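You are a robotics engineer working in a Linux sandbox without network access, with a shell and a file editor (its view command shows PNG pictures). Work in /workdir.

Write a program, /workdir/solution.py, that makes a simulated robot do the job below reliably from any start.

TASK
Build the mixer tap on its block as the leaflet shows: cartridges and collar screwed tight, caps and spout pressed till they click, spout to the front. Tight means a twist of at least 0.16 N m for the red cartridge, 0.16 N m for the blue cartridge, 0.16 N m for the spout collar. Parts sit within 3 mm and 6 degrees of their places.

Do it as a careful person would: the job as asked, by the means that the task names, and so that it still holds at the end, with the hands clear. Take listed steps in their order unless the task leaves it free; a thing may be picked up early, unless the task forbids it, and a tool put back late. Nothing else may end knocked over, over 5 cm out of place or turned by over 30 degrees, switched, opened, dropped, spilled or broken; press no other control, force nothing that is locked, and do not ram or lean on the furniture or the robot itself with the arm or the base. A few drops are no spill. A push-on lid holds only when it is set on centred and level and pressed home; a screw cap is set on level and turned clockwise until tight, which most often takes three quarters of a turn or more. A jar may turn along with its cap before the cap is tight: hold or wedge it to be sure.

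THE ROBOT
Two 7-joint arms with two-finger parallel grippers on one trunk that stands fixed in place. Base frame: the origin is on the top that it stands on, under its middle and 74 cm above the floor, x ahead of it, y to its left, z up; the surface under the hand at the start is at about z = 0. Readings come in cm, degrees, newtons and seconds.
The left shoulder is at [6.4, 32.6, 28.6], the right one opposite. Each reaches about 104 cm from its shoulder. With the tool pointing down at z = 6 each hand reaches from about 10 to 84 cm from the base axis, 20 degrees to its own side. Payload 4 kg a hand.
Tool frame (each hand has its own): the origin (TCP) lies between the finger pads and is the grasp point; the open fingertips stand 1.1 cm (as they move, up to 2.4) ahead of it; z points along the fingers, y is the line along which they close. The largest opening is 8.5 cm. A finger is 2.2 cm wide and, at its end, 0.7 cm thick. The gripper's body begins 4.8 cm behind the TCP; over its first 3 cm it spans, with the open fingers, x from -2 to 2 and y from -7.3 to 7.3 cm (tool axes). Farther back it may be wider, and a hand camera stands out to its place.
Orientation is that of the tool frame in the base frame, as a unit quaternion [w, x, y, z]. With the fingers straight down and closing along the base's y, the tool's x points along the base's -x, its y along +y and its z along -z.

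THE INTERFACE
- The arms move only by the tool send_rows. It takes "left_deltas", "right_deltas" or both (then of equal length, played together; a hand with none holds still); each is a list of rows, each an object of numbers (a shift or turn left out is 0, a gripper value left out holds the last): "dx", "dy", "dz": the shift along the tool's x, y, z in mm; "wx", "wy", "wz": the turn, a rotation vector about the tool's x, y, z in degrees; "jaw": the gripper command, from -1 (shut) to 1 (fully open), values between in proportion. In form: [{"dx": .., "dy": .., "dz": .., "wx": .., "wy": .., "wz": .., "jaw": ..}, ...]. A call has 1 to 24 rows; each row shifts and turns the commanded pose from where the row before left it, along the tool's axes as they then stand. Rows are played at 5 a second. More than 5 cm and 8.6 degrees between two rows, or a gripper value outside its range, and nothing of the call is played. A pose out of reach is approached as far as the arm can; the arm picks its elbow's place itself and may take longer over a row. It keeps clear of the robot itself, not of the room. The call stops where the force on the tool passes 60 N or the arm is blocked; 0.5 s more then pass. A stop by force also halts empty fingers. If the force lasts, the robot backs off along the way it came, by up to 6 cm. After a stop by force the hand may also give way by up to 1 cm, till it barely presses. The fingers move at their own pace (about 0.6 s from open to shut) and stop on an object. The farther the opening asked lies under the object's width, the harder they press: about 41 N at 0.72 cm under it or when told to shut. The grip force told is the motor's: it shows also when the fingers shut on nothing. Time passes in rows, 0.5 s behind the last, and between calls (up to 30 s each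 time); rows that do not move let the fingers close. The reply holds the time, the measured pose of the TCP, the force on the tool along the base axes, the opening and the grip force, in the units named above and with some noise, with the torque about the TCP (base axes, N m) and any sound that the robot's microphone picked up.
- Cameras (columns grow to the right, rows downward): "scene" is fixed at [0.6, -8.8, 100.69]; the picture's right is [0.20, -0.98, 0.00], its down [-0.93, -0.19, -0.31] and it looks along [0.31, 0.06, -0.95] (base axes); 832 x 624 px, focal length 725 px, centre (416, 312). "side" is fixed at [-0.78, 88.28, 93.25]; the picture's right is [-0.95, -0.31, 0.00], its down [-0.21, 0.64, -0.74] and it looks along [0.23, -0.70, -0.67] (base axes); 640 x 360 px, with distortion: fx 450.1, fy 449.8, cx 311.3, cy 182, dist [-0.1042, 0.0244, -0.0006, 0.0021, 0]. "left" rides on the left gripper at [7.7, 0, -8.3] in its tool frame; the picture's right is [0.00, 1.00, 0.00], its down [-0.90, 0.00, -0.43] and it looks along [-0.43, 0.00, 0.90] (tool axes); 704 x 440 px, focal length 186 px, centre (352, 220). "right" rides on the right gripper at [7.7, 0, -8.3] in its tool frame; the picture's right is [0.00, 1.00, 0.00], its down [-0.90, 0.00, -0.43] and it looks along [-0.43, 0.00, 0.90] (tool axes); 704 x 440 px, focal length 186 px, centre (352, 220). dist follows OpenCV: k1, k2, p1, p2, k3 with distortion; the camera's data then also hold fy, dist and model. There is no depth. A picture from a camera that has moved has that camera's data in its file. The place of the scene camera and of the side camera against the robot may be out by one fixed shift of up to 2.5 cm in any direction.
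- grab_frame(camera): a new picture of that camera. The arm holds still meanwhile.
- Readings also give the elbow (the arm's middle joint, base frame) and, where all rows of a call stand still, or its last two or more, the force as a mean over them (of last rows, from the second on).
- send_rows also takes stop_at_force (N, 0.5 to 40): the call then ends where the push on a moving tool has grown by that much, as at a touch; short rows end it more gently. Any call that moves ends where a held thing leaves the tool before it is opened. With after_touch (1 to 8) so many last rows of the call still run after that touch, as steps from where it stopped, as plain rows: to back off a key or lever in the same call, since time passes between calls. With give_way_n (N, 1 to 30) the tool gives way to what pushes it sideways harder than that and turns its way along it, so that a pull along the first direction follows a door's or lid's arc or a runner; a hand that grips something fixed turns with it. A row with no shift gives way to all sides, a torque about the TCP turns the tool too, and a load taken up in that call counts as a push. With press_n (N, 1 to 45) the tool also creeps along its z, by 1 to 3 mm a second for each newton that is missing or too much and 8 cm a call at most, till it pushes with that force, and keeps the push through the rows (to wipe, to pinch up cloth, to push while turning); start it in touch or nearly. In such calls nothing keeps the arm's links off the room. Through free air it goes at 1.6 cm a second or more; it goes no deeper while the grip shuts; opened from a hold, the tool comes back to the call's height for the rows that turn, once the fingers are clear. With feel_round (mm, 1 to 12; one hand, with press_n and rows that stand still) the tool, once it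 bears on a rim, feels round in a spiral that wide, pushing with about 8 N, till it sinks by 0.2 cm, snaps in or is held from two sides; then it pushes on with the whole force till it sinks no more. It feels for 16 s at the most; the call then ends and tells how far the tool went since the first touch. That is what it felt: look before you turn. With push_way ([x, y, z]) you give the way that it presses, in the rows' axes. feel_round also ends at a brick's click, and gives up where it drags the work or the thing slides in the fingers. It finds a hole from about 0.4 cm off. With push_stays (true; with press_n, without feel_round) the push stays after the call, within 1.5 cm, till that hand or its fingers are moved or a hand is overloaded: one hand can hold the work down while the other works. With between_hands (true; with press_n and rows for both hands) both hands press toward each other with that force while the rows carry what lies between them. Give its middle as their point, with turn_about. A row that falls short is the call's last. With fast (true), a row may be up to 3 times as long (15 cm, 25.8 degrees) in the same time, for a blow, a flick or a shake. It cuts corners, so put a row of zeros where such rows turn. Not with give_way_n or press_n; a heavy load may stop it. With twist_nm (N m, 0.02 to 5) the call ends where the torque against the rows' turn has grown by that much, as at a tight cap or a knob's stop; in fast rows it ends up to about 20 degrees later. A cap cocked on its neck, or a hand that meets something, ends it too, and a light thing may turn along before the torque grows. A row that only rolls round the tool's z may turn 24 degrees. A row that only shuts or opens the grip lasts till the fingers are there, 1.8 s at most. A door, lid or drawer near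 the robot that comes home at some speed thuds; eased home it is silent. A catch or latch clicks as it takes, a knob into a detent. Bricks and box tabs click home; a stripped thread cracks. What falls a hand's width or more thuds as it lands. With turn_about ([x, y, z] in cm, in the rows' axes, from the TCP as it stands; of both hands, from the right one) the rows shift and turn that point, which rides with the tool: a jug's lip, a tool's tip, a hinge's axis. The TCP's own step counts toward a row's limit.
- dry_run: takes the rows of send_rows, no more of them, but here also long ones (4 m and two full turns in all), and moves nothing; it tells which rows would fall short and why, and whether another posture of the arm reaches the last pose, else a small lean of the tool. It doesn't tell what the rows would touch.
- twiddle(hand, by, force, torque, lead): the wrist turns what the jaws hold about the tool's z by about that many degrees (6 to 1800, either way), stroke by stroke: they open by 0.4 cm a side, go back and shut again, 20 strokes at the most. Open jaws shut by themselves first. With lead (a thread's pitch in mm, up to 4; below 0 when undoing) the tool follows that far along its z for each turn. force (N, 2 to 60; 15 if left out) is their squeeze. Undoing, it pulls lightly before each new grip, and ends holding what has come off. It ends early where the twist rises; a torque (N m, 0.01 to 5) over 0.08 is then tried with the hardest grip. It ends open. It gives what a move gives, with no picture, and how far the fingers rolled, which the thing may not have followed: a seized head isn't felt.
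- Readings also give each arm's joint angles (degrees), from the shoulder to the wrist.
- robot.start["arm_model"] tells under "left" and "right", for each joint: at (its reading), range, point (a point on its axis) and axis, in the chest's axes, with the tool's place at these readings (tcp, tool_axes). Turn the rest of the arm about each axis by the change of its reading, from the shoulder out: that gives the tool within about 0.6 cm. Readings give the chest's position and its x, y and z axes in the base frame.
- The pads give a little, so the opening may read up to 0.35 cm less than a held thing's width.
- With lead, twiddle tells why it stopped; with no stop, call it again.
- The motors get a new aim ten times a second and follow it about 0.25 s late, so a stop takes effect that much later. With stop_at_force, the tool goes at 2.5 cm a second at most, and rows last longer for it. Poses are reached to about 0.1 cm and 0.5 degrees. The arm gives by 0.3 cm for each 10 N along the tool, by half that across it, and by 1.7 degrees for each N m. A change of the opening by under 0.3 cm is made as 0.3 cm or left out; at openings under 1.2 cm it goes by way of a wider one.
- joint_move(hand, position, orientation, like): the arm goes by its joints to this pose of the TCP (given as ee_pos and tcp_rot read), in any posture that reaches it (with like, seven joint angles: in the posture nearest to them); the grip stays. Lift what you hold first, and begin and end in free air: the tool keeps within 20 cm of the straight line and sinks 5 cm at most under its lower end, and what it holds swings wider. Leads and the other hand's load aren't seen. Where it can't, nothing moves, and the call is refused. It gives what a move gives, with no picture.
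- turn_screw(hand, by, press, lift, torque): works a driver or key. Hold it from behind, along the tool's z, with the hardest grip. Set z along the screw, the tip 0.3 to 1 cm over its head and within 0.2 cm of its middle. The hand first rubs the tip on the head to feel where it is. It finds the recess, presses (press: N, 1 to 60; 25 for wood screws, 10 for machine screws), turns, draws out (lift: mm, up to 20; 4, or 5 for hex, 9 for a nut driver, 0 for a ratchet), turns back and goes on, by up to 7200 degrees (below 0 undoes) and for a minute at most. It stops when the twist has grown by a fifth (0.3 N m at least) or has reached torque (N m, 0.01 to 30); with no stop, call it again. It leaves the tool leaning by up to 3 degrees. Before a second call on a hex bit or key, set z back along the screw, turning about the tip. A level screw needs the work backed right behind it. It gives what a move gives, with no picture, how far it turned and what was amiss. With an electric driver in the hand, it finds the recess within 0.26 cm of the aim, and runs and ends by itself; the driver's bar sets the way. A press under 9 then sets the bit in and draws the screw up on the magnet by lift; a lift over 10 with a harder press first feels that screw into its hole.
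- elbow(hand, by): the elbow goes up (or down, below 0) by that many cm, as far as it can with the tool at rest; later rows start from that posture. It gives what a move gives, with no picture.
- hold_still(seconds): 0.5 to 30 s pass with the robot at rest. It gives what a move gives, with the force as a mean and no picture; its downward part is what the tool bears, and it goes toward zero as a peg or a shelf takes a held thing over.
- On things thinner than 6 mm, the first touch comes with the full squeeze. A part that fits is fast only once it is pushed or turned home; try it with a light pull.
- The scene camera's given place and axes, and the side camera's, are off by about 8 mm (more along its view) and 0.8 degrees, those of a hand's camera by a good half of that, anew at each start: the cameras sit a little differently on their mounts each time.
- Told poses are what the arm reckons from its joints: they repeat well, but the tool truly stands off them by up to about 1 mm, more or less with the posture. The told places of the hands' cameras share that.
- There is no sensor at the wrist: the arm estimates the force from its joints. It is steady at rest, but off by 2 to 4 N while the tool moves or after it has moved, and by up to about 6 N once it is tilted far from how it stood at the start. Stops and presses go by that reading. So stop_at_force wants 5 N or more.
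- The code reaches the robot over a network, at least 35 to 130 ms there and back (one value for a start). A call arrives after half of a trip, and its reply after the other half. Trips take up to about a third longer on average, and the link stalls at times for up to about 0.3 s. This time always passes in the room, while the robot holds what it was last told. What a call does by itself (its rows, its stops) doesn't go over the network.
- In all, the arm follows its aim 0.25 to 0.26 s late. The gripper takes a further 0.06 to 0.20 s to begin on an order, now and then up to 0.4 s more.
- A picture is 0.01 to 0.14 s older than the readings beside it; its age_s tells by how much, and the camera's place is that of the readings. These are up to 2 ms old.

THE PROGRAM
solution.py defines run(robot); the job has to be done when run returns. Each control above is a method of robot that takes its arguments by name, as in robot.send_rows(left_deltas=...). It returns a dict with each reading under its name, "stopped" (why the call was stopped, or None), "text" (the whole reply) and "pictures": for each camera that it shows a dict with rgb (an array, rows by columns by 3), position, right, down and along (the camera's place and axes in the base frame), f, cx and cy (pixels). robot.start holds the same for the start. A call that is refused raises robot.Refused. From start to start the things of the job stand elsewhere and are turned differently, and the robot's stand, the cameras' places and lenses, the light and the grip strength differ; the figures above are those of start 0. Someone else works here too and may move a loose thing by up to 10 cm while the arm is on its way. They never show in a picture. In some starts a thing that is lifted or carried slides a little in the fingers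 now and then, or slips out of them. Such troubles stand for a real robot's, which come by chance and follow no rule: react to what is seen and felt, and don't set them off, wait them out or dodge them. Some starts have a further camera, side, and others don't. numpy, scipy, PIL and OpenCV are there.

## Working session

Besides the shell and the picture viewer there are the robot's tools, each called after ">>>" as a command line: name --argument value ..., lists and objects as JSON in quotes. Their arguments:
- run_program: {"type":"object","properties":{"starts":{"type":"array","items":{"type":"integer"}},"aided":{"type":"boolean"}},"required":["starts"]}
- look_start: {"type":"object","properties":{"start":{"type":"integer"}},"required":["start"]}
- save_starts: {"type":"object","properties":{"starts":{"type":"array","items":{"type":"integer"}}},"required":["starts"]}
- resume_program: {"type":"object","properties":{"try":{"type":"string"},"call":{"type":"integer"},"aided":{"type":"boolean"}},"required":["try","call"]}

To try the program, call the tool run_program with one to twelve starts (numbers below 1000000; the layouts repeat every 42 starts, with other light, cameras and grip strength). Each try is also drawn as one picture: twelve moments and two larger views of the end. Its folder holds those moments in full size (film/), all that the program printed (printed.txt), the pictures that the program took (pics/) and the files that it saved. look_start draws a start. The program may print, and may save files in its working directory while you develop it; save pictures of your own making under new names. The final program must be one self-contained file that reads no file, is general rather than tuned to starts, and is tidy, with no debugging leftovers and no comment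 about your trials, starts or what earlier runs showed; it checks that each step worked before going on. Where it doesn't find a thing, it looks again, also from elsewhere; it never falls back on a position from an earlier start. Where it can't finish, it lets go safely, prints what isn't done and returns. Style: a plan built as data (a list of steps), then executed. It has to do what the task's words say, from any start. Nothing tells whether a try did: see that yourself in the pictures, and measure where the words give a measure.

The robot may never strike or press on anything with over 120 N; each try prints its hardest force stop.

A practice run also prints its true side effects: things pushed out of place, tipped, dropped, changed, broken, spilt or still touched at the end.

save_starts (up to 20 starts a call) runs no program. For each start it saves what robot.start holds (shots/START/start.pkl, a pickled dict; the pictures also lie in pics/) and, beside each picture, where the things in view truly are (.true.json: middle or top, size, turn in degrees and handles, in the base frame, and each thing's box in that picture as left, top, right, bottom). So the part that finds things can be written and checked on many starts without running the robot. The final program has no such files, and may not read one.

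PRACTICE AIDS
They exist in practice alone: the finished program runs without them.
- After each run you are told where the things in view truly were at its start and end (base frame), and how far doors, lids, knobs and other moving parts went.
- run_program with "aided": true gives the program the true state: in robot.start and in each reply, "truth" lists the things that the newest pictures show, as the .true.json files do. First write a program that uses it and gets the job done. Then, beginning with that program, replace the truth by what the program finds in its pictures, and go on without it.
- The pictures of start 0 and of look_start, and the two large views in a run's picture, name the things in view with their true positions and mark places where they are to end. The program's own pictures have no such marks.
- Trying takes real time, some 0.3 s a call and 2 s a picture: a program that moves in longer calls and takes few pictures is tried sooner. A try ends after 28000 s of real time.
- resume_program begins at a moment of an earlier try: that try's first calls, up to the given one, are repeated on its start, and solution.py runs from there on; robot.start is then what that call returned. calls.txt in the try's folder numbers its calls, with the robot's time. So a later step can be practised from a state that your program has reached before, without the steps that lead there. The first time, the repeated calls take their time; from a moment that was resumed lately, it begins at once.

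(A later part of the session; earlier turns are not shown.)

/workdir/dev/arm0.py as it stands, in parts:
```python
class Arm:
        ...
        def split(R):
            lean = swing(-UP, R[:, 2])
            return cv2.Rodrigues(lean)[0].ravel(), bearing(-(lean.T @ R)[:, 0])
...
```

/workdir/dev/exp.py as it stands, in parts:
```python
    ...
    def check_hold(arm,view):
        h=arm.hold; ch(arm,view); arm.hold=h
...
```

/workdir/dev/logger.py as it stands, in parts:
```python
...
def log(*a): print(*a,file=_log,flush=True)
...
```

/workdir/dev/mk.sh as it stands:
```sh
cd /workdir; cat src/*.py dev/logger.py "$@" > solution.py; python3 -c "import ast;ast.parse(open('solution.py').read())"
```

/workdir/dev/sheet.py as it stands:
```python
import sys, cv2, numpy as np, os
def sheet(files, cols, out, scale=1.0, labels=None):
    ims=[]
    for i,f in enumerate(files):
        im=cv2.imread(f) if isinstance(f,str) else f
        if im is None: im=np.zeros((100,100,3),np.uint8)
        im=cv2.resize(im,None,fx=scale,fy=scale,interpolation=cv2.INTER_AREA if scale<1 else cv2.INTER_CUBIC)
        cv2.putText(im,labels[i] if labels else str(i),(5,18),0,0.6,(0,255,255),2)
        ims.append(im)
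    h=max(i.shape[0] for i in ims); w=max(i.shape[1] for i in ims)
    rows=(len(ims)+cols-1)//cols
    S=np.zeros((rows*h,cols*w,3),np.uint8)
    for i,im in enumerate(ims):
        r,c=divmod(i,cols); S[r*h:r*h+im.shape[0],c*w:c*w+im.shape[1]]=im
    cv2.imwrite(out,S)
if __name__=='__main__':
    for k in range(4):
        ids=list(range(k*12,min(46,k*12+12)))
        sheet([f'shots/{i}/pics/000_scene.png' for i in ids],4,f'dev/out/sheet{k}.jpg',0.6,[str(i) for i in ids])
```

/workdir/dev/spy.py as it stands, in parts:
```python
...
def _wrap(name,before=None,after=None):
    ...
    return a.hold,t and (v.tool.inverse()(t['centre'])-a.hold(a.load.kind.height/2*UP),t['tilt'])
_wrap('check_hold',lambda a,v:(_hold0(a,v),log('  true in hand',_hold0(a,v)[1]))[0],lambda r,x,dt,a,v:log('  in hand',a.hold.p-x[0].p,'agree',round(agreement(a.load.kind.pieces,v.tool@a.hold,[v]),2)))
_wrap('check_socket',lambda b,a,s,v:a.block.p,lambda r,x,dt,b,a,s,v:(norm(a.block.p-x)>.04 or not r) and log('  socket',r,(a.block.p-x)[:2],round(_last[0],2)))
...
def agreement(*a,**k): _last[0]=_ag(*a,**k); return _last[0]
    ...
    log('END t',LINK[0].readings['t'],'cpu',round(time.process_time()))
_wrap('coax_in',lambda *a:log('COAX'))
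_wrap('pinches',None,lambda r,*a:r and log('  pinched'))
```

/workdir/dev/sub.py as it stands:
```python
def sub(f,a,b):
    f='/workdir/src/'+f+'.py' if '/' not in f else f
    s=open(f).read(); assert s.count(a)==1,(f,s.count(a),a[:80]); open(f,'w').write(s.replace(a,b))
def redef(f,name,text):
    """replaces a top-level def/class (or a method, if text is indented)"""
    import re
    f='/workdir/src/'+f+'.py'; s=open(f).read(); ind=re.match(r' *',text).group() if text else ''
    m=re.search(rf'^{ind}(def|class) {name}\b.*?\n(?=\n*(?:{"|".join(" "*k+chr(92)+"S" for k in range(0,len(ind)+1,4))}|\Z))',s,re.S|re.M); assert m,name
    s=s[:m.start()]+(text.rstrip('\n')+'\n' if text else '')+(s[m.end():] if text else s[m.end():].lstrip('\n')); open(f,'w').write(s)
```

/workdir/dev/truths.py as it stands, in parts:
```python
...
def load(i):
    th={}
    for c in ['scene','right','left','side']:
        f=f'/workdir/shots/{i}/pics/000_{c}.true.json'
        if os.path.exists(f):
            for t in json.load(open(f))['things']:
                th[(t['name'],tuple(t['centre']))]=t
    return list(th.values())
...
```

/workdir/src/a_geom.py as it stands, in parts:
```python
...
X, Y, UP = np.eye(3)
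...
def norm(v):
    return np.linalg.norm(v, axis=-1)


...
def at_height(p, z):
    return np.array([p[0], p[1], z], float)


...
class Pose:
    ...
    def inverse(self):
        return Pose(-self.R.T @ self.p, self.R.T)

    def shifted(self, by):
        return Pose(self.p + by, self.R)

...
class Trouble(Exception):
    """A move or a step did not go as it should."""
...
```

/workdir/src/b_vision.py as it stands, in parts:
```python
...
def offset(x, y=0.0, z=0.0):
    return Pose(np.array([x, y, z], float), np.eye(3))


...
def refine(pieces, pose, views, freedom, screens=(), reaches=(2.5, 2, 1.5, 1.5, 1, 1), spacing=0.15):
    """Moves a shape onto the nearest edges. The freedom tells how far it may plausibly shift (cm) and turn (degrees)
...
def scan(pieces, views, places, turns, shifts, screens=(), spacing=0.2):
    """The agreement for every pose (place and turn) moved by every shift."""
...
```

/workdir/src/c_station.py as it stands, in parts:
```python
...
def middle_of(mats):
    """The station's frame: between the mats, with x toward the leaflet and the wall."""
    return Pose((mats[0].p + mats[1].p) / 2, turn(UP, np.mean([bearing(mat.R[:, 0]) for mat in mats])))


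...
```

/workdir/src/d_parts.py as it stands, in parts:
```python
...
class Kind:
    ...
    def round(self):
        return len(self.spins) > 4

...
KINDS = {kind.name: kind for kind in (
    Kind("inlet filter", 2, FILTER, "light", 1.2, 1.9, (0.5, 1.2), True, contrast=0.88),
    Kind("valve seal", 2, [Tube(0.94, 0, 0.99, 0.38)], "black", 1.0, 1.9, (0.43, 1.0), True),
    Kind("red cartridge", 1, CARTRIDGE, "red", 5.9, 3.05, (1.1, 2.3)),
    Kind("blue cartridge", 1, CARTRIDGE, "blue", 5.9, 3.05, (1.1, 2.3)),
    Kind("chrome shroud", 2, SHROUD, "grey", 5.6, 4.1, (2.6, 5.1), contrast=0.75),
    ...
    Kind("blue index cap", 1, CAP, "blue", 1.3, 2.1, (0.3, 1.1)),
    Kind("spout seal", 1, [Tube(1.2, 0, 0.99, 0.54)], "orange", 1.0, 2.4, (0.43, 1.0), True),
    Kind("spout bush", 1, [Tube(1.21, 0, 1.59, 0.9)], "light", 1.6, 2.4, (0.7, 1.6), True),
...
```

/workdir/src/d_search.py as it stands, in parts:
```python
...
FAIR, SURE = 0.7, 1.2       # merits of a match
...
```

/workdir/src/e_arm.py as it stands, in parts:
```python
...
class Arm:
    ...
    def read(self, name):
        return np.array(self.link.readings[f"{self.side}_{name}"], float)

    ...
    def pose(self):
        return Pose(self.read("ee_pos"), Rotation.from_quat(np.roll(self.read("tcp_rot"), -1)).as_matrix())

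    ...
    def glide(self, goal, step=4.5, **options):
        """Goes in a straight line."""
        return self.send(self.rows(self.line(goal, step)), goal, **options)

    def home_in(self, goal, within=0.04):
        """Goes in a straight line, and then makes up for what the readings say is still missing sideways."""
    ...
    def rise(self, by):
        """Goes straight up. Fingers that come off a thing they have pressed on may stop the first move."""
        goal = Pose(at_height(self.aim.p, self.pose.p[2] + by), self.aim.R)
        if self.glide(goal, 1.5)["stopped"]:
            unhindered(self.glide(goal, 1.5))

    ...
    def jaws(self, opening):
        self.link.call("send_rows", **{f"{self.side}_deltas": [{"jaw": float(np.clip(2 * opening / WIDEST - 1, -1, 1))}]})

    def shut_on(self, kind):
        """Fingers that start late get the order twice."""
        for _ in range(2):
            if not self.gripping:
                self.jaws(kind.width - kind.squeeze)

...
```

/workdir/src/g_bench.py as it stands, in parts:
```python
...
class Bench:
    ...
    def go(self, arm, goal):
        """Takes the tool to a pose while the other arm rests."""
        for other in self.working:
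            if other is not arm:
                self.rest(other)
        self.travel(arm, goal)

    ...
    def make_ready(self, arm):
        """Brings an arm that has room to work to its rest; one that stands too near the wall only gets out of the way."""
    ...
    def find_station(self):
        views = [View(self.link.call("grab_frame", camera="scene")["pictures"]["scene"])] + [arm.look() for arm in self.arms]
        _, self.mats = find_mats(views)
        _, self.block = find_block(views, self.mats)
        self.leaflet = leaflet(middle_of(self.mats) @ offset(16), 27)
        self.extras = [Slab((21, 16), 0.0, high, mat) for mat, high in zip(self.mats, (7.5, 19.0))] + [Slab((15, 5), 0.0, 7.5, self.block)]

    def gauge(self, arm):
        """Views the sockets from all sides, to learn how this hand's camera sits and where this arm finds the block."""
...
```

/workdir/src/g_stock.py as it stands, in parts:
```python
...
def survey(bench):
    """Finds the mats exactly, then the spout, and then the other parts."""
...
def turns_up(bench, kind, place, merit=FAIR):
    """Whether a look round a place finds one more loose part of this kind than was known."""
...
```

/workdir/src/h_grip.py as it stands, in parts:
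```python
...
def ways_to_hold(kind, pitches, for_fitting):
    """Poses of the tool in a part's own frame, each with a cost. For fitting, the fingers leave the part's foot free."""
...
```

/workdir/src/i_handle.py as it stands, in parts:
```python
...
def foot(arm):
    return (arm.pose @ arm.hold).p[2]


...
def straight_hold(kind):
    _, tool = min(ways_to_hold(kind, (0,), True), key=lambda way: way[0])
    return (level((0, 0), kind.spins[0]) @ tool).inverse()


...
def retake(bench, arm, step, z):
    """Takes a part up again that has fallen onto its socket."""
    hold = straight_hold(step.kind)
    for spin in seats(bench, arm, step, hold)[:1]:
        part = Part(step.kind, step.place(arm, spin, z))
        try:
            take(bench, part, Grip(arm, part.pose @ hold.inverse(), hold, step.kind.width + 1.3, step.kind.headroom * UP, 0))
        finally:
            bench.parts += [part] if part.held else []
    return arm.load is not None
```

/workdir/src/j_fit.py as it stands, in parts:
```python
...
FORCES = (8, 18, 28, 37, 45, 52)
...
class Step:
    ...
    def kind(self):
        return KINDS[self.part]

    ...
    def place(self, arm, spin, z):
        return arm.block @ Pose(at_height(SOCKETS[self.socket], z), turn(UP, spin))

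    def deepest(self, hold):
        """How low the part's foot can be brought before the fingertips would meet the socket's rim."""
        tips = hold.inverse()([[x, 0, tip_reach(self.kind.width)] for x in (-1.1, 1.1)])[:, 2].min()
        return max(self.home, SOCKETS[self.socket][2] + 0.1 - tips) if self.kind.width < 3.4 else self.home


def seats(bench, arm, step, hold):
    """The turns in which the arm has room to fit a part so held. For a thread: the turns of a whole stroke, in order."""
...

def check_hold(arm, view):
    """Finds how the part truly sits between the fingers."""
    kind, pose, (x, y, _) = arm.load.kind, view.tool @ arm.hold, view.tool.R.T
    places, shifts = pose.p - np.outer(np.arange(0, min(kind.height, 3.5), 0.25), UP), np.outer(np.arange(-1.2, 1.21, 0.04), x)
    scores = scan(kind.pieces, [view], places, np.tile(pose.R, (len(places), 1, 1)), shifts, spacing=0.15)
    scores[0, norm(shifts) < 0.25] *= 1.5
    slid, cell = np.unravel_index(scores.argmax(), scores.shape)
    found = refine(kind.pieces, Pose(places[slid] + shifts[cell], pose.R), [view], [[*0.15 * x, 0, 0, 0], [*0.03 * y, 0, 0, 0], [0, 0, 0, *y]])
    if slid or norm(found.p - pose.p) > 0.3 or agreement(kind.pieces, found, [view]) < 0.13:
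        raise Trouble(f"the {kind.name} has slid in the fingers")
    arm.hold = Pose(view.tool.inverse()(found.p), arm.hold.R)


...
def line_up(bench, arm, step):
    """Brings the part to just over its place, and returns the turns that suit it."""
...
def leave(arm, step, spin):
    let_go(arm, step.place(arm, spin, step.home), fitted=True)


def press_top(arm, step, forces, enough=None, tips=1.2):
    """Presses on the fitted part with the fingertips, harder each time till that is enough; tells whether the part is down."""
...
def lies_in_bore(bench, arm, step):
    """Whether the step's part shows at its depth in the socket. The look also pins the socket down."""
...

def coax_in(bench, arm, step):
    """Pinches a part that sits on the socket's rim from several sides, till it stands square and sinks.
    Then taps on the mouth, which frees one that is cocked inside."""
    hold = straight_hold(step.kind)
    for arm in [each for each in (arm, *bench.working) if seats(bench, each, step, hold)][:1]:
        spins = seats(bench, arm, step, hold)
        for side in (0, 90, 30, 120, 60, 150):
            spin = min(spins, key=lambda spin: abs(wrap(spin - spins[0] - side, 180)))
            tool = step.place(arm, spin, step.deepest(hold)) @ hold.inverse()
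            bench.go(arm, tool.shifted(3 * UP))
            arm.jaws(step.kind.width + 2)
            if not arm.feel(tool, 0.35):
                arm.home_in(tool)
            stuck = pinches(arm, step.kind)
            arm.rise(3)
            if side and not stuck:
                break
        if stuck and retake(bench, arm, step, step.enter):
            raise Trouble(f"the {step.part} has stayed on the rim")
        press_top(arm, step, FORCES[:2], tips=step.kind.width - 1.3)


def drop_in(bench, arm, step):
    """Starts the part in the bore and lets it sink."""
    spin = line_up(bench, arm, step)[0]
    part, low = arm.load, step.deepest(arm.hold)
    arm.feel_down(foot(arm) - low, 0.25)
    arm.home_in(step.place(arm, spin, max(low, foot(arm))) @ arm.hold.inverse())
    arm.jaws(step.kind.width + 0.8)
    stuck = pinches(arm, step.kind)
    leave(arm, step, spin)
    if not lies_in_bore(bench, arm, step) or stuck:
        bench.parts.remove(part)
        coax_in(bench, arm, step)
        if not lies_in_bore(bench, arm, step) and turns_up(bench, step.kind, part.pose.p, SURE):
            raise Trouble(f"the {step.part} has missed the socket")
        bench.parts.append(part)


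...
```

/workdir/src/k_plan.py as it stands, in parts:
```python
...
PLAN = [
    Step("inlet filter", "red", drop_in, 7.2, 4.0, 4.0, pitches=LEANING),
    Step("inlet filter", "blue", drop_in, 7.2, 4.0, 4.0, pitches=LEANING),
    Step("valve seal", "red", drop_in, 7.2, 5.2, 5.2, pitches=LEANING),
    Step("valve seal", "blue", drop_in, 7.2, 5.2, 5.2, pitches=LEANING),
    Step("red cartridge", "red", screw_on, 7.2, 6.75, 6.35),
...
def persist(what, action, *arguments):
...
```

```bash
cd /workdir && python3 - <<'E'
exec(open('dev/base.py').read())
k=KINDS['valve seal']
for lo in (.35,.38,.4,.43):
    k.band=(lo,1.0)
    print(lo,[(p,round(c,1),round(7.2-PLAN[2].deepest(t.inverse()),2)) for p in (0,10,20) for c,t in sorted(ways_to_hold(k,(p,),True),key=lambda w:w[0])[:3]])
k=KINDS['inlet filter']
for lo in (.45,.5):
    k.band=(lo,1.2)
    print(lo,[(p,round(c,1),round(7.2-PLAN[0].deepest(t.inverse()),2)) for p in (0,10,20) for c,t in sorted(ways_to_hold(k,(p,),True),key=lambda w:w[0])[:3]])
E
cat src/g_stock.py | sed 's/np.float64//g'
```

```text
0.35 [(0, np.float64(0.0), np.float64(0.25)), (0, np.float64(0.4), np.float64(0.25)), (0, np.float64(0.4), np.float64(0.25)), (10, np.float64(1.0), np.float64(0.18)), (10, np.float64(1.1), np.float64(0.27)), (10, np.float64(1.4), np.float64(0.33)), (20, np.float64(1.4), np.float64(0.13)), (20, np.float64(1.7), np.float64(0.22)), (20, np.float64(2.0), np.float64(0.32))]
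0.38 [(0, np.float64(0.1), np.float64(0.28)), (0, np.float64(0.4), np.float64(0.28)), (0, np.float64(0.4), np.float64(0.28)), (10, np.float64(1.1), np.float64(0.3)), (10, np.float64(1.1), np.float64(0.21)), (10, np.float64(1.4), np.float64(0.36)), (20, np.float64(1.4), np.float64(0.16)), (20, np.float64(1.7), np.float64(0.25)), (20, np.float64(2.0), np.float64(0.35))]
0.4 [(0, np.float64(0.1), np.float64(0.3)), (0, np.float64(0.4), np.float64(0.3)), (0, np.float64(0.4), np.float64(0.3)), (10, np.float64(1.0), np.float64(0.23)), (10, np.float64(1.1), np.float64(0.31)), (10, np.float64(1.4), np.float64(0.38)), (20, np.float64(1.4), np.float64(0.18)), (20, np.float64(1.8), np.float64(0.27)), (20, np.float64(2.1), np.float64(0.37))]
0.43 [(0, np.float64(0.0), np.float64(0.33)), (0, np.float64(0.4), np.float64(0.33)), (0, np.float64(0.4), np.float64(0.33)), (10, np.float64(1.0), np.float64(0.26))]
0.45 [(0, np.float64(0.1), np.float64(0.35)), (0, np.float64(0.4), np.float64(0.35)), (0, np.float64(0.4), np.float64(0.35)), (10, np.float64(0.8), np.float64(0.23)), (10, np.float64(1.0), np.float64(0.37)), (10, np.float64(1.0), np.float64(0.28)), (20, np.float64(1.4), np.float64(0.24)), (20, np.float64(1.6), np.float64(0.33)), (20, np.float64(1.9), np.float64(0.43))]
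0.5 [(0, np.float64(0.1), np.float64(0.4)), (0, np.float64(0.4), np.float64(0.4)), (0, np.float64(0.4), np.float64(0.4)), (10, np.float64(0.8), np.float64(0.28)), (10, np.float64(1.0), np.float64(0.42)), (10, np.float64(1.1), np.float64(0.33)), (20, np.float64(1.4), np.float64(0.29)), (20, np.float64(1.7), np.float64(0.37)), (20, np.float64(2.0), np.float64(0.47))]


# ----------------------------------------------------------------------------------------------
# Keeping track of the parts
# ----------------------------------------------------------------------------------------------

def around(place, reach):
    return lambda points: norm((points - place)[..., :2]) < reach


def floors_about(bench, place):
    return sorted({bench.floor(place + 3.2 * heading(a)) for a in range(0, 360, 45)})


def backdrop(bench, but=None):
    """The known things that show in a picture or hide something in it."""
    corners = [rod(low, high, 0.3) for slab in bench.surfaces[:3] for low, high in slab.corners().reshape(4, 2, 3)]
    return [solid for solid in bench.solids(but=but) if isinstance(solid, Tube)] + placed([BODY[1], *LABELS], bench.block) + [bench.leaflet] + corners


def prepare(bench, views):
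    """Keeps the spout and the edges of the mats and the block from being taken for parts."""
    for view in views:
        for slab in bench.surfaces[:3]:
            view.discount(slab)
        for piece in (piece for part in bench.parts if part.kind is SPOUT and not part.held for piece in part.pieces):
            view.hide(piece.corners(), 3)
    return views


def seen_again(bench, part, views):
    """The part as these views show it, at or right beside its last place."""
    views = best_views(views, part.middle)
    if not views:
        return replace(part, merit=0.0)
    screens = near(backdrop(bench, but=part), part.middle, 12)
    shifts = grid(0.6, 0.1)
    scores = scan(part.kind.pieces, views, part.pose.p[None], part.pose.R[None], shifts, screens)[0]
    return max(settle(part.kind, part.pose.shifted(shifts[scores.argmax()]), views, screens, floors_about(bench, part.middle)),
               key=lambda found: found.merit, default=replace(part, merit=0.0))


def take_stock(bench, views, area, doubted=lambda points: False):
    """Brings the loose parts in an area of the station up to date. Those at a doubted place are identified afresh."""
    def region(points):
        return area(points) & (bench.top.distance(points) < 0)

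    def lacking(parts):
        return [kind for kind in KINDS.values() if kind is not SPOUT for _ in range(kind.count - sum(part.kind is kind for part in parts))]

    views, earlier = prepare(bench, views), []
    for part in bench.loose:
        if part.kind is not SPOUT and region(part.middle) and best_views(views, part.middle):
            again = seen_again(bench, part, views)
            bench.parts.remove(part)
            (bench.parts if again.merit > SURE and not doubted(part.middle) else earlier).append(again)
    for kind, cup in zip((KINDS["red cartridge"], KINDS["blue cartridge"]), bench.extras[1:]):
        if kind in lacking(bench.parts):
            bench.parts += [part for part in [seen_again(bench, Part(kind, cup.frame), views)] if part.merit > SURE]
    wanted = lacking([part for part in bench.parts if part.fitted or part.held or region(part.middle)])
    missing = lacking([part for part in bench.parts if part.fitted or part.held or part.merit > SURE])
    found = find_parts(views, wanted, missing, earlier, backdrop(bench), region, lambda place: floors_about(bench, place))
    bench.parts = [part for part in bench.parts if part not in bench.loose or part.kind is SPOUT or not any(overlap(part, new) for new in found)] + found
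    bench.blots = unexplained(views, backdrop(bench), region) + [place for place in bench.blots if not region(place)]


def find_spout(mat, views):
    """The spout, which stands in a holder near a corner of its mat."""
    pieces, foot, shifts = SPOUT.pieces + [HOLDER], mat(HOLDER_PLACE), grid(0.3, 0.1)
    turns = np.array([mat.R @ turn(UP, spin) for spin in range(0, 360, 4)])
    scores = scan(pieces, views, np.tile(foot, (len(turns), 1)), turns, shifts, spacing=0.3)
    k, cell = np.unravel_index(scores.argmax(), scores.shape)
    poses = [refine(pieces, Pose(start, turns[k]), views, (0.05, 0.05, 0, 0, 0, 3), reaches=(reach, 0.7 * reach, 2, 1.5, 1.2), spacing=0.25)
             for start, reach in itertools.product((foot, foot + shifts[cell]), (2.5, 5))]
    return max((Part(SPOUT, pose, 5 * agreement(pieces, pose, views)) for pose in poses), key=lambda part: part.merit)


def view_mats(bench, wider):
    spread, height = 1 + 0.45 * wider, (22, 19, 24)[wider]
    return [[view for x, y in ((-11, -7), (0, -7), (11, -7), (11, 7), (0, 7), (-11, 7))
             for view in bench.look_from(bench.by_distance(mat.p), mat([spread * x, spread * y, height]))] for mat in bench.mats]


def by_the_mats(bench, reach):
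    return lambda points: np.min([slab.distance(points) for slab in bench.surfaces[:2]], axis=0) < reach


def seek_mat(near, views):
    """The mat's exact pose near a guess."""
    yaws = bearing(near.R[:, 0]) + np.arange(-24, 25, 2)
    scores = rectangle_scores(brightening(views, MAT.high, 0.7), MAT.half, yaws) * around(near.p, 12)(MAP)
    k, *cell = np.unravel_index(scores.argmax(), scores.shape)
    return refine([MAT], level(MAP[tuple(cell)], yaws[k]), views, (1, 1, 0, 0, 0, 2), reaches=(8, 5, 3, 2, 1.5), spacing=0.3)


def survey(bench):
    """Finds the mats exactly, then the spout, and then the other parts."""
    left, right = view_mats(bench, 0)
    if min(len(left), len(right)) < 2:
        raise NoWay("the mats can't be viewed")
    bench.mats = [seek_mat(mat, views) for mat, views in zip(bench.mats, (left, right))]
    bench.leaflet = leaflet(find_leaflet(left + right, middle_of(bench.mats)), 21.6)
    bench.extras = [replace(HOLDER, frame=bench.mats[1] @ offset(*HOLDER_PLACE)), *(placed([cup], mat)[0] for cup, mat in zip(CUPS, bench.mats))]
    bench.parts = [find_spout(bench.mats[1], right)] + [part for part in bench.parts if part.kind is not SPOUT]
    take_stock(bench, left + right, by_the_mats(bench, 9))


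def ring_of_views(bench, place, radius, height, bearings):
    """Views of a place from these sides of it, or from beside them where the spout is in the way."""
    tall = [piece for part in bench.parts if part.kind is SPOUT and norm((part.pose.p - place)[:2]) > 1 for piece in part.pieces]
    patch, views = place + grid(2.5, 1.25), []
    for side in bearings:
        eyes = [at_height(place + radius * heading(side + aside), height) for aside in (0, 25, -25, 50, -50)]
        eye = min(eyes, key=lambda eye: sum(piece.blocks(patch, eye + rise * UP).any() for piece in tall for rise in (0, 7)))
        views += bench.look_from(bench.by_distance(place), eye, place)
    return views


def near_sides(bench, place):
    """Three bearings from which the nearer arm views a place with ease."""
    return bearing(place - bench.by_distance(place)[0].shoulder) + np.array([-100, 0, 100])


def inspect(bench, place):
    """Looks closely at what lies at a place and round it."""
    views = ring_of_views(bench, at_height(place, 2), 6.5, 16.5, near_sides(bench, place))
    take_stock(bench, views, around(place, 9), around(place, 2.5))
    return views


def pin_down(bench, part, views):
    """Tries every way in which the part may rest. One that does not stand is also viewed from both of its ends."""
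    def likeliest(views):
        turns, screens = ways_to_rest(part.kind), near(backdrop(bench, but=part), part.middle, 12)
        found = match_kind(part.kind, [part.middle] * len(turns), turns, 1.0, best_views(views, part.middle), screens, floors_about(bench, part.middle))
        return max(found + [seen_again(bench, part, views)], key=lambda each: each.merit).pose

    part.pose = likeliest(views)
    if part.tilt > 3:
        ends = ring_of_views(bench, part.middle, 5 + part.kind.height, 15, bearing(part.pose.axis) + np.array([0, 180]))
        part.pose = likeliest(views + prepare(bench, ends))
    return part


def look_around(bench, place):
    views = [view for a in (45, 135, 225, 315) for view in bench.look_from(bench.by_distance(place), at_height(place + 10 * heading(a), 22))]
    take_stock(bench, views, around(place, 16))


def turns_up(bench, kind, place, merit=FAIR):
    """Whether a look round a place finds one more loose part of this kind than was known."""
    def count(merit):
        return sum(part.kind is kind and part.merit > merit for part in bench.loose)

    known = count(0)
    look_around(bench, place)
    return count(merit) > known


def leads(bench, kind):
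    """Places at which a part of this kind may lie. When they run out it looks again, from elsewhere and more widely."""
    for wider in range(3):
        if wider:
            take_stock(bench, sum(view_mats(bench, wider), []), by_the_mats(bench, 9 + 9 * wider))
        visited = []
        while len(visited) < 8:
            likely = sorted((part for part in bench.loose if part.kind is kind or part.merit < SURE and part.kind is not SPOUT), key=lambda part: -part.merit)
            places = [part.middle for part in likely if part.kind is kind] + bench.blots[:4] + [part.middle for part in likely[::-1]] + bench.blots
            places = [place for place in places if not any(around(place, 2)(other) for other in visited)]
            if not places:
                break
            visited.append(places[0])
            yield places[0]


def locate_spout(bench):
    stem = bench.mats[1](HOLDER_PLACE) + 9 * UP
    for radius, aside in ((9, 0), (14, 45), (14, -45)):
        views = ring_of_views(bench, stem, radius, 26, near_sides(bench, stem) + aside)
        spout = find_spout(bench.mats[1], views) if views else None
        if spout and spout.merit > FAIR:
            bench.parts = [spout] + [part for part in bench.parts if part.kind is not SPOUT]
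            return spout
    raise Lost("the spout is not to be seen in its holder")


def locate(bench, kind):
    """A loose part of this kind, seen closely just now."""
    if kind is SPOUT:
        return locate_spout(bench)
    for place in leads(bench, kind):
        def lying_there():
            return [part for part in bench.loose if part.kind is kind and around(place, 4)(part.middle)]

        expected = lying_there()
        views = inspect(bench, place)
        found = [part for part in lying_there() if part not in expected]
        if found:
            return pin_down(bench, max(found, key=lambda part: part.merit), views)
        if expected:
            look_around(bench, place)
    raise Lost(f"no {kind.name} is to be seen")
```

```bash
cd /workdir && python3 - <<'E'
exec(open('dev/sub.py').read())
sub('d_parts','''"black", 1.0, 1.9, (0.43, 1.0)''','''"black", 1.0, 1.9, (0.39, 1.0)''')
sub('d_parts','''"orange", 1.0, 2.4, (0.43, 1.0)''','''"orange", 1.0, 2.4, (0.39, 1.0)''')
redef('j_fit','check_hold','''def check_hold(arm, view):
    """Sees that the part still sits between the fingers as it was taken."""
    kind, pose, (x, y, _) = arm.load.kind, view.tool @ arm.hold, view.tool.R.T
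    places, shifts = pose.p - np.outer(np.arange(0, min(kind.height, 3.5), 0.25), UP), np.outer(np.arange(-1.2, 1.21, 0.04), x)
    scores = scan(kind.pieces, [view], places, np.tile(pose.R, (len(places), 1, 1)), shifts, spacing=0.15)
    scores[0, norm(shifts) < 0.25] *= 1.5
    slid, cell = np.unravel_index(scores.argmax(), scores.shape)
    found = refine(kind.pieces, Pose(places[slid] + shifts[cell], pose.R), [view], [[*0.15 * x, 0, 0, 0], [*0.03 * y, 0, 0, 0], [0, 0, 0, *y]])
    if slid or norm(found.p - pose.p) > 0.27 or agreement(kind.pieces, found, [view]) < 0.13:
        raise Trouble(f"the {kind.name} has slid in the fingers")
''')
redef('j_fit','pinches','''def settles(bench, arm, step):
    """Whether the step's part lies in the bore, if need be after a tap on the mouth."""
    if lies_in_bore(bench, arm, step):
        return True
    bench.go(arm, step.place(arm, seats(bench, arm, step, arm.hold)[0], step.enter + 3) @ arm.hold.inverse())
    press_top(arm, step, FORCES[:2], tips=step.kind.width - 1.3)
    return lies_in_bore(bench, arm, step)
''')
redef('j_fit','coax_in','''def enters(arm, step, spin, aside):
    """Lowers the part into the mouth bit by bit and keeps it on its line; tells whether it gets there without bearing on the rim."""
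    def tool(z):
        return step.place(arm, spin, z) @ arm.hold.inverse() @ offset(*aside)

    if any(aside):
        arm.rise(0.7)
        arm.home_in(tool(step.enter + 0.6))
    forces = []
    for z in (step.enter + 0.28, *np.linspace(step.enter + 0.12, max(step.deepest(arm.hold), step.enter - 0.26), 6)):
        goal = tool(z)
        arm.glide(Pose(at_height(arm.aim.p + 0.5 * (goal.p - arm.pose.p), goal.p[2]), goal.R))
        forces.append(arm.read("contact_force")[2])
        if forces[-1] > max(forces[:3]) + 1.6:
            return False
    return True
''')
redef('j_fit','drop_in','''def drop_in(bench, arm, step):
    """Starts the part in the bore and lets it sink. It would cock if let go on the rim, so one that stays up is lifted off again."""
    spin, part = line_up(bench, arm, step)[0], arm.load
    if not any(enters(arm, step, spin, aside) for aside in ((0, 0), (0, 0.1), (0, -0.1), (-0.11, 0), (0.11, 0))):
        raise Trouble(f"the {step.part} does not go into the bore")
    arm.jaws(step.kind.width + 0.8)
    arm.shut_on(step.kind)
    if arm.gripping:
        raise Trouble(f"the {step.part} has stayed on the rim")
    leave(arm, step, spin)
    if not settles(bench, arm, step):
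        bench.parts.remove(part)
        raise (Trouble if turns_up(bench, step.kind, part.pose.p, SURE) else Lost)(f"the {step.part} does not lie in its socket")
''')
sub('k_plan','''            coax_in(bench, arm, step)
            if lies_in_bore(bench, arm, step):''','''            if settles(bench, arm, step):''')
sub('dev/spy.py','''_wrap('coax_in',lambda *a:log('COAX'))
_wrap('pinches',None,lambda r,*a:r and log('  pinched'))''','''_wrap('enters',None,lambda r,x,dt,a,s,sp,aside:(not r or any(aside)) and log('  enters',aside,r,round(foot(a)-s.enter,2)))''')
sub('dev/spy.py',"log('  in hand',a.hold.p-x[0].p,'agree',round(agreement(a.load.kind.pieces,v.tool@a.hold,[v]),2))","_last[0]<.25 and log('  in hand agree',round(_last[0],2))")
E
sed -n 1,199p src/g_bench.py
```

```text
# ----------------------------------------------------------------------------------------------
# The bench: what is known of it, and safe ways to move and look over it
# ----------------------------------------------------------------------------------------------

CAMERA = np.array([7.7, 0.0, -8.3])
CEILING = 27.0


class Bench:
    def __init__(self, robot):
        self.link = Link(robot)
        self.arms = [Arm(self.link, side) for side in ("left", "right")]
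        self.working, self.parts, self.extras, self.blots = [], [], [], []
        self.grips_tried, self.dead_ends = [], []
        self.mats = self.block = self.leaflet = None
        self.dice = np.random.default_rng(0)

    @property
    def loose(self):
        return [part for part in self.parts if not part.held and not part.fitted]

    @property
    def surfaces(self):
        return [replace(MAT, frame=mat) for mat in self.mats] + placed(BODY[:2], self.block)

    @property
    def top(self):
        """The space over the station's stretch of the table."""
        return Slab((32, norm(self.mats[0].p - self.mats[1].p) / 2 + 27), -1.0, 20.0, middle_of(self.mats))

    def floor(self, place):
        return max([0.0] + [slab.high for slab in self.surfaces if slab.distance(at_height(place, slab.high - 0.01)) < 0])

    def solids(self, arm=None, but=None):
        """Everything that is in an arm's way. Another arm that works counts as being at its rest."""
        solids = fixtures(middle_of(self.mats), self.arms) + self.surfaces[:2] + placed(BODY, self.block) + [self.leaflet] + self.extras
        solids += [piece for part in self.parts if part is not but and not part.held for piece in part.pieces]
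        for other in self.arms:
            if arm and other is not arm:
                solids += arm_pieces(other, other.posture(self.resting_pose(other)) if other in self.working else other.angles)
        return solids

    def crowd(self):
        """The space in which a loose part may stand without having been seen there."""
        return [Slab(np.add(MAT.half, 11), 0.0, 6.5, mat) for mat in self.mats]

    def leeway(self):
        return [Slab((8.0, 2.8), 0.0, SPOUT.height, part.pose @ offset(5.2)) for part in self.parts if part.kind is SPOUT and not part.held]

    def hand(self, arm):
        balls = hand_balls(arm.opening)
        return np.vstack([balls, load_balls(placed(arm.load.kind.pieces, arm.hold))]) if arm.load else balls

    def by_distance(self, place):
        return sorted(self.working, key=lambda arm: norm((arm.shoulder - place)[:2]))

    # Moving

    def go(self, arm, goal):
        """Takes the tool to a pose while the other arm rests."""
        for other in self.working:
            if other is not arm:
                self.rest(other)
        self.travel(arm, goal)

    def crossing(self, arm, start, angles, goal):
        """The lowest poses above a start and a goal between which a move by the joints is clear, or None.
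        Only its ends may lie in the leeway beside the spout. It may stay as near to a tall thing as the start is."""
        hand, solids, ways = self.hand(arm), self.solids(arm) + self.crowd(), []
        tall = np.array([solid.corners()[:, 2].max() > 25 for solid in solids])
        slack = tall * np.maximum(1 - gaps(arm_balls(arm, angles, hand), solids), 0)
        for height in np.arange(min(start.p[2], goal.p[2], CEILING), CEILING + 6, 1.5):
            up, over = (Pose(at_height(pose.p, max(height, pose.p[2])), pose.R) for pose in (start, goal))
            first, last = angles if up.p[2] <= start.p[2] + 0.2 else arm.posture(up), arm.posture(over)
            if first is not None and last is not None:
                balls = sweep(arm, first, last, hand)
                steps = np.arange(len(balls))
                allowed = np.maximum(2.5 - 0.7 * np.minimum(steps, steps[::-1]), 0) * (height > 19)
                beside = [(room + allowed).min() for room in gaps(balls, self.leeway())]
                ways.append((min([*gaps(balls, solids).min(1) + slack, *beside]), up, over))
                if ways[-1][0] > 1.8:
                    break
        gap, up, over = max(ways, key=lambda way: way[0], default=(0, None, None))
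        return (up, over, goal) if gap > 0.7 else None

    def route(self, arm, goal):
        """One crossing to the goal, or else two, with the arm drawn in between them."""
        direct = self.crossing(arm, arm.aim, arm.angles, goal)
        if direct:
            return [direct]
        here, there = (bearing(pose.p - arm.shoulder) for pose in (arm.aim, goal))
        vias = [self.resting_pose(arm, away) for away in (there, here, (here + there) / 2)]
        vias += [Pose(at_height(arm.shoulder + 45 * heading(away), 24), pose.R) for away, pose in ((here, arm.aim), (there, goal))]
        for via in (via for via in vias if arm.posture(via) is not None):
            legs = [self.crossing(arm, arm.aim, arm.angles, via), self.crossing(arm, via, arm.posture(via), goal)]
            if all(legs):
                return legs
        self.dead_ends.append(goal)
        raise NoWay("there is no clear way")

    def travel(self, arm, goal):
        """Takes the tool to a pose in free air: straight up as far as needed, across by the joints, straight down."""
        if arm.posture(goal) is None:
            raise NoWay("the place is out of reach")
        for up, over, end in self.route(arm, goal):
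            if up.p[2] > arm.aim.p[2] + 0.2:
                unhindered(arm.glide(up))
            unhindered(arm.swing_to(over))
            if over.p[2] > end.p[2]:
                unhindered(arm.glide(end, 2.0))

    def resting_pose(self, arm, away=None):
        away = np.sign(arm.shoulder[1]) * 55 if away is None else away
        return Pose(at_height(arm.shoulder + 32 * heading(away), 24), tool_axes(away + 180))

    def rest(self, arm):
        goal = self.resting_pose(arm)
        if norm(arm.pose.p - goal.p) > 3:
            self.travel(arm, goal)

    def out_of_the_way(self, arm):
        """Postures in which the whole arm is beside the station, well above the table and off the wall."""
        station, hand, solids = middle_of(self.mats), self.hand(arm), self.solids(arm)
        for angles in (any_posture(arm, self.dice) for _ in range(500)):
            balls = arm_balls(arm, angles, hand)
            ahead, aside, height = station.inverse()(balls[:, :3]).T
            if np.abs(aside).min() > 60 and ahead.max() < 18 and height.min() > 20 and gaps(balls, solids).min() > 2.5:
                yield angles

    def make_ready(self, arm):
        """Brings an arm that has room to work to its rest; one that stands too near the wall only gets out of the way."""
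        works = middle_of(self.mats).inverse()(arm.shoulder)[0] < -10
        goals = [arm.posture(self.resting_pose(arm))] if works else list(self.out_of_the_way(arm))
        arm.jaws(NARROW)
        for angles in hops_to(arm, goals, self.hand(arm), self.solids(arm), self.dice):
            unhindered(arm.swing_to(arm.skeleton(angles)[2], angles))
        self.working += [arm] * bool(works)

    # Looking

    def vantages(self, arm, eye, target, pitches, roll):
        """Clear poses of the tool from which the camera, at this place or little above it, shows the target."""
        hand, solids = self.hand(arm), self.solids(arm) + self.crowd() + self.leeway()
        options = []
        for rise, (rank, pitch), yaw in itertools.product((0, 2, 4, 7, 10, 14), enumerate(pitches), range(0, 360, 20)):
            axes = tool_axes(yaw, pitch)
            pose = Pose(eye + rise * UP - axes @ CAMERA, axes)
            x, y, z = pose.inverse()(target) - CAMERA
            angles = arm.posture(pose) if pose.p[2] < CEILING and -0.4 < x / z < 0.25 and abs(y) < z else None
            if angles is not None:
                options.append((rise + rank + abs(angles[6] - roll) / 30, pose, angles))
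        for _, pose, angles in sorted(options, key=lambda option: option[0]):
            column = np.vstack([carried(hand, pose.shifted(rise * UP)) for rise in np.arange(0, max(20 - pose.p[2], 1), 4)])
            if gaps(np.vstack([column, arm_balls(arm, angles, hand)]), solids).min() > 1.9:
                yield pose

    def look_from(self, arms, eye, target=None, pitches=(0, -15, 15, -30), roll=None):
        """The views, one or none, that the first able arm takes from about this place."""
        target = at_height(eye, 0) if target is None else target
        for arm in arms:
            for pose in itertools.islice(self.vantages(arm, eye, target, pitches, arm.angles[6] if roll is None else roll), 3):
                with suppress(NoWay):
                    self.go(arm, pose)
                    return [arm.look()]
        return []

    def find_station(self):
        views = [View(self.link.call("grab_frame", camera="scene")["pictures"]["scene"])] + [arm.look() for arm in self.arms]
        _, self.mats = find_mats(views)
        _, self.block = find_block(views, self.mats)
        self.leaflet = leaflet(middle_of(self.mats) @ offset(16), 27)
        self.extras = [Slab((21, 16), 0.0, high, mat) for mat, high in zip(self.mats, (7.5, 19.0))] + [Slab((15, 5), 0.0, 7.5, self.block)]

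    def gauge(self, arm):
        """Views the sockets from all sides, to learn how this hand's camera sits and where this arm finds the block."""
        views = self.look_from([arm], at_height(self.block.p, 27), pitches=(15, 0, -15), roll=-130)
        self.block = seek_block(views, self.block, 4, 10)
        self.block = max((self.block, self.block @ level((0, 0), 180)), key=lambda block: label_score(block, views))
        for along, height, roll in ((-7, 19, -130), (4, 21, -45), (7, 19, 45), (-4, 22, 130)):
            eye = self.block([along, 0, height])
            outward = unit(at_height(eye - arm.shoulder, 0))
            views += self.look_from([arm], eye + 6 * turn(UP, -roll) @ outward, pitches=(0, -12), roll=roll)
        arm.mount, self.block = calibrate(views, self.block)
        arm.block = self.block

    def follow_block(self, arm):
        """Finds the block again after it has been moved, and with it the parts that are fitted to it."""
        views = [view for along in (-6, 6) for view in self.look_from([arm], self.block([along, 0, 29]))]
        block = seek_block(views, self.block, 11, 40)
        if agreement(MARKS, block, views) < 0.25:
            raise Lost("the block is not to be seen")
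        for part in self.parts:
            if part.fitted:
                part.pose = block @ self.block.inverse() @ part.pose
        self.block = block
        for each in self.working:
            each.block = block
```

```bash
cd /workdir && python3 - <<'E'
exec(open('dev/sub.py').read())
sub('j_fit','((0, 0), (0, 0.1), (0, -0.1), (-0.11, 0), (0.11, 0))','((0, 0), (-0.12, 0), (0.12, 0), (0, 0.12), (0, -0.12))')
sub('j_fit','''    bench.go(arm, step.place(arm, seats(bench, arm, step, arm.hold)[0], step.enter + 3) @ arm.hold.inverse())
    press_top(arm, step, FORCES[:2], tips=step.kind.width - 1.3)
''','''    hold = straight_hold(step.kind)
    for spin in seats(bench, arm, step, hold)[:1]:
        bench.go(arm, step.place(arm, spin, step.enter + 3) @ hold.inverse())
        press_top(arm, step, FORCES[:2], tips=step.kind.width - 1.3)
''')
E
cat > dev/exp.py <<'E'

def _run(robot):
    b=Bench(robot); b.find_station()
    for a in sorted(b.arms,key=lambda arm: middle_of(b.mats).inverse()(arm.shoulder)[0]): b.make_ready(a)
    for a in b.working: b.gauge(a)
    survey(b)
    global check_hold
    ch=check_hold; E=[0]
    def check_hold(arm,view):
        ch(arm,view); arm.hold=arm.hold.shifted(E[0]); E[0]=0*UP
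    for k,e in zip((0,1,2,3,12),([.22,0,0],[0.45,0,0],[-.17,0,0],[0.17,0,0],[-.13,.1,0])):
        E[0]=np.array(e)
        try: persist(PLAN[k],attempt,b,PLAN[k])
        except Trouble as e: log(e)
E
cat > dev/d.sh <<'E'
# compact summary, one line per step
cd /workdir; for r in "$@"; do echo "== $r"; grep -v "^[0-9]* pic" runs/$r/log.txt | grep "^[^0-9]\|REFUSED\|thud\|crack" | grep -v "sighted\|lined up\|pressed top True" | awk '!/^stock/ || /MISS|OFF|EXTRA/' | python3 -c "
import sys,re
out=''
for l in sys.stdin:
    l=l.strip()
    if l.startswith('stock'): l='stock '+l.split()[1]+' '+' '.join(re.findall(r'(?:\S+ OFF|MISS|EXTRA)\([^)]*\)',l))
    l=re.sub(r'^STEP (\S+ )?(\S+) (\S+) t (\d+).*',r'\n\2 \3 \4:',l); l=re.sub(r'^STEP (\S+) \S+ (\S+) (\S+) t (\d+).*',r'\n\2 \3 \4:',l)
    l=re.sub(r'^take .* (l|r)(?:eft|ight) \[.*?\] tilt (\d+) tool (\d+).*? cost (\S+).*',r'take \1 t\2 p\3 c\4',l).replace(' t0','').replace(' p0','')
    if l.startswith('true in hand'):
        v=[float(x) for x in re.findall(r'-?\d+\.?\d*',l)]
        if len(v)==4 and max(map(abs,v[:3]))<.13 and min(v[3],180-v[3])<3: continue
        l='HAND '+str(v)
    m=re.match(r'FITTED.*\[(.*), (.*), (.*)\] tilt (\d+) yaw \S+ z .* socket \[(.*)\]',l)
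    if m:
        s=[float(x) for x in m[5].split()]; e=((float(m[1])-s[0])**2+(float(m[2])-s[1])**2)**.5
        l=f'OK z{m[3]}'+(f' TILT {m[4]}' if 2<int(m[4])<178 else '')+(f' e{e:.2f}' if e>.17 else '')
    m=re.match(r'lowered to (\S+) asked',l)
    if m: l='low '+m[1]
    l=re.sub(r'TROUBLE in \w* ?: ','!! ',l).replace('in bore True','bore'); l=re.sub(' +',' ',l)
    out+=l+'; '
print(out)
" | cut -c1-${W:-420}; done
E
sh dev/d.sh 025_start35; sh dev/mk.sh dev/spy.py dev/exp.py
```

```text
== 025_start35
SURVEYED spout [ 77.35 -38.9 1. ] 1.96 -180 24s; 
filter red 109:; take r c0.1; in hand [-0.08 -0. 0. ] agree 0.41; bore 0.5; OK z4.6; 
filter blue 173:; take r c0.6; in hand [0.01 0. 0. ] agree 0.46; bore 0.49; OK z4.6; 
seal red 217:; take r c0.1; in hand [-0.07 0.01 -0. ] agree 0.43; bore 0.48; OK z5.7; 
seal blue 255:; take r c0.4; in hand [-0.05 -0. 0. ] agree 0.43; bore 0.49; OK z5.7; 
cartridge red 306:; take r c0.1; in hand [ 0.07 -0.02 -0. ] agree 0.37; low 6.76; OK z9.3; 
cartridge blue 471:; take r c0.3; in hand [ 0.05 0.01 -0. ] agree 0.41; low 6.77; OK z9.3; 
shroud red 640:; take r c0.1; in hand [ 0. 0.03 -0. ] agree 0.53; low 4.02; OK z6.8; 
shroud blue 697:; stock 362 MISS(chrome shroud t90) EXTRA(spout bush 1.0 [12. 6. 2.]) EXTRA(chrome shroud 0.9 [9. 2. 2.]); LOOK AROUND [10.51 6.14 2.05]; stock 376 MISS(chrome shroud t90) EXTRA(spout bush 1.5 [12. 6. 2.]) EXTRA(chrome shroud 1.2 [9. 2. 3.]); REARRANGE chrome shroud; take r t90 p40 c2.5; !! the chrome shroud is not where it was seen; 
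shroud blue 773:; stock 398 MISS(chrome shroud t90) EXTRA(spout bush 1.2 [11. 5. 2.]); LOOK AROUND [7.54 3.14 2.05]; stock 404 MISS(chrome shroud t90) MISS(spout seal t90) EXTRA(spout bush 0.9 [9. 6. 1.]); stock 407 EXTRA(chrome shroud 1.3 [-7. 15. 2.]); REARRANGE chrome shroud; take r t90 p14 c4.5; !! the chrome shroud is not where it was seen; 
shroud blue 850:; stock 416 EXTRA(chrome shroud 1.2 [-7. 14. 2.]); REARRANGE chrome shroud; take r t90 p14 c4.4; !! the fingers did not shut on the chrome shroud; 
shroud blue 886:; stock 428 EXTRA(chrome shroud 1.2 [-8. 15. 2.]); REARRANGE chrome shroud; take r t90 p14 c4.9; !! the fingers did not shut on the chrome shroud; 
shroud blue 939:; LOOK AROUND [-7.6 14.91 2.05]; REARRANGE chrome shroud; take r t89 p31 c5.6; !! the chrome shroud has slipped; 
shroud blue 1007:; LOOK AROUND [10.79 10.21 7.88]; REARRANGE chrome shroud; take r t90 p22 c4.7; SET DOWN chrome shroud; REARRANGE chrome shroud; take r t90 p40 c1.9; SET DOWN chrome shroud; take r c0.1; in hand [0.02 0.02 0. ] agree 0.43; low 4.0; OK z6.8; 
handle red 1243:; take r c0.2; in hand [0. 0.02 0. ] agree 0.41; low 9.57; OK z10.5; 
handle blue 1288:; REARRANGE cross handle; take r t13 p13 c1.4; SET DOWN cross handle; take r c0.3; in hand [0.02 0.01 0. ] agree 0.26; low 9.56; OK z10.5; 
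cap red 1388:; take r c0.5; in hand [-0.04 0.01 0. ] agree 0.39; low 11.56; OK z12.1; 
cap blue 1433:; take r c0.1; in hand [ 0.05 0. -0. ] agree 0.35; low 11.55; OK z12.1; 
seal spout 1470:; REARRANGE spout seal; take r t89 p31 c3.0; SET DOWN spout seal; take r c0.2; !! the fingers did not shut on the spout seal; 
seal spout 1549:; take r c0.1; !! the spout seal has slipped; 
seal spout 1573:; LOOK AROUND [ 50.54 -37. 6.5 ]; take r c0.2; in hand [-0.03 0. 0. ] agree 0.41; bore 0.92; OK z4.5; 
bush spout 1626:; REARRANGE spout bush; take r t88 p38 c2.0; SET DOWN spout bush; take r c0.4; in hand [0.02 0.02 0. ] agree 0.42; low 6.34; OK z5.8; 
collar spout 1734:; take r c0.1; in hand [ 0.04 -0. -0. ] agree 0.32; low 5.88; OK z6.4; 
spout spout 1905:; spout [ 77.34 -38.94 1. ] 0.0 -180.0 1.56; take r p15 c1.0; low 5.13; FITTED spout None socket [ 36.15 -33.3 ]; END t 1982.8 cpu 247; 
```

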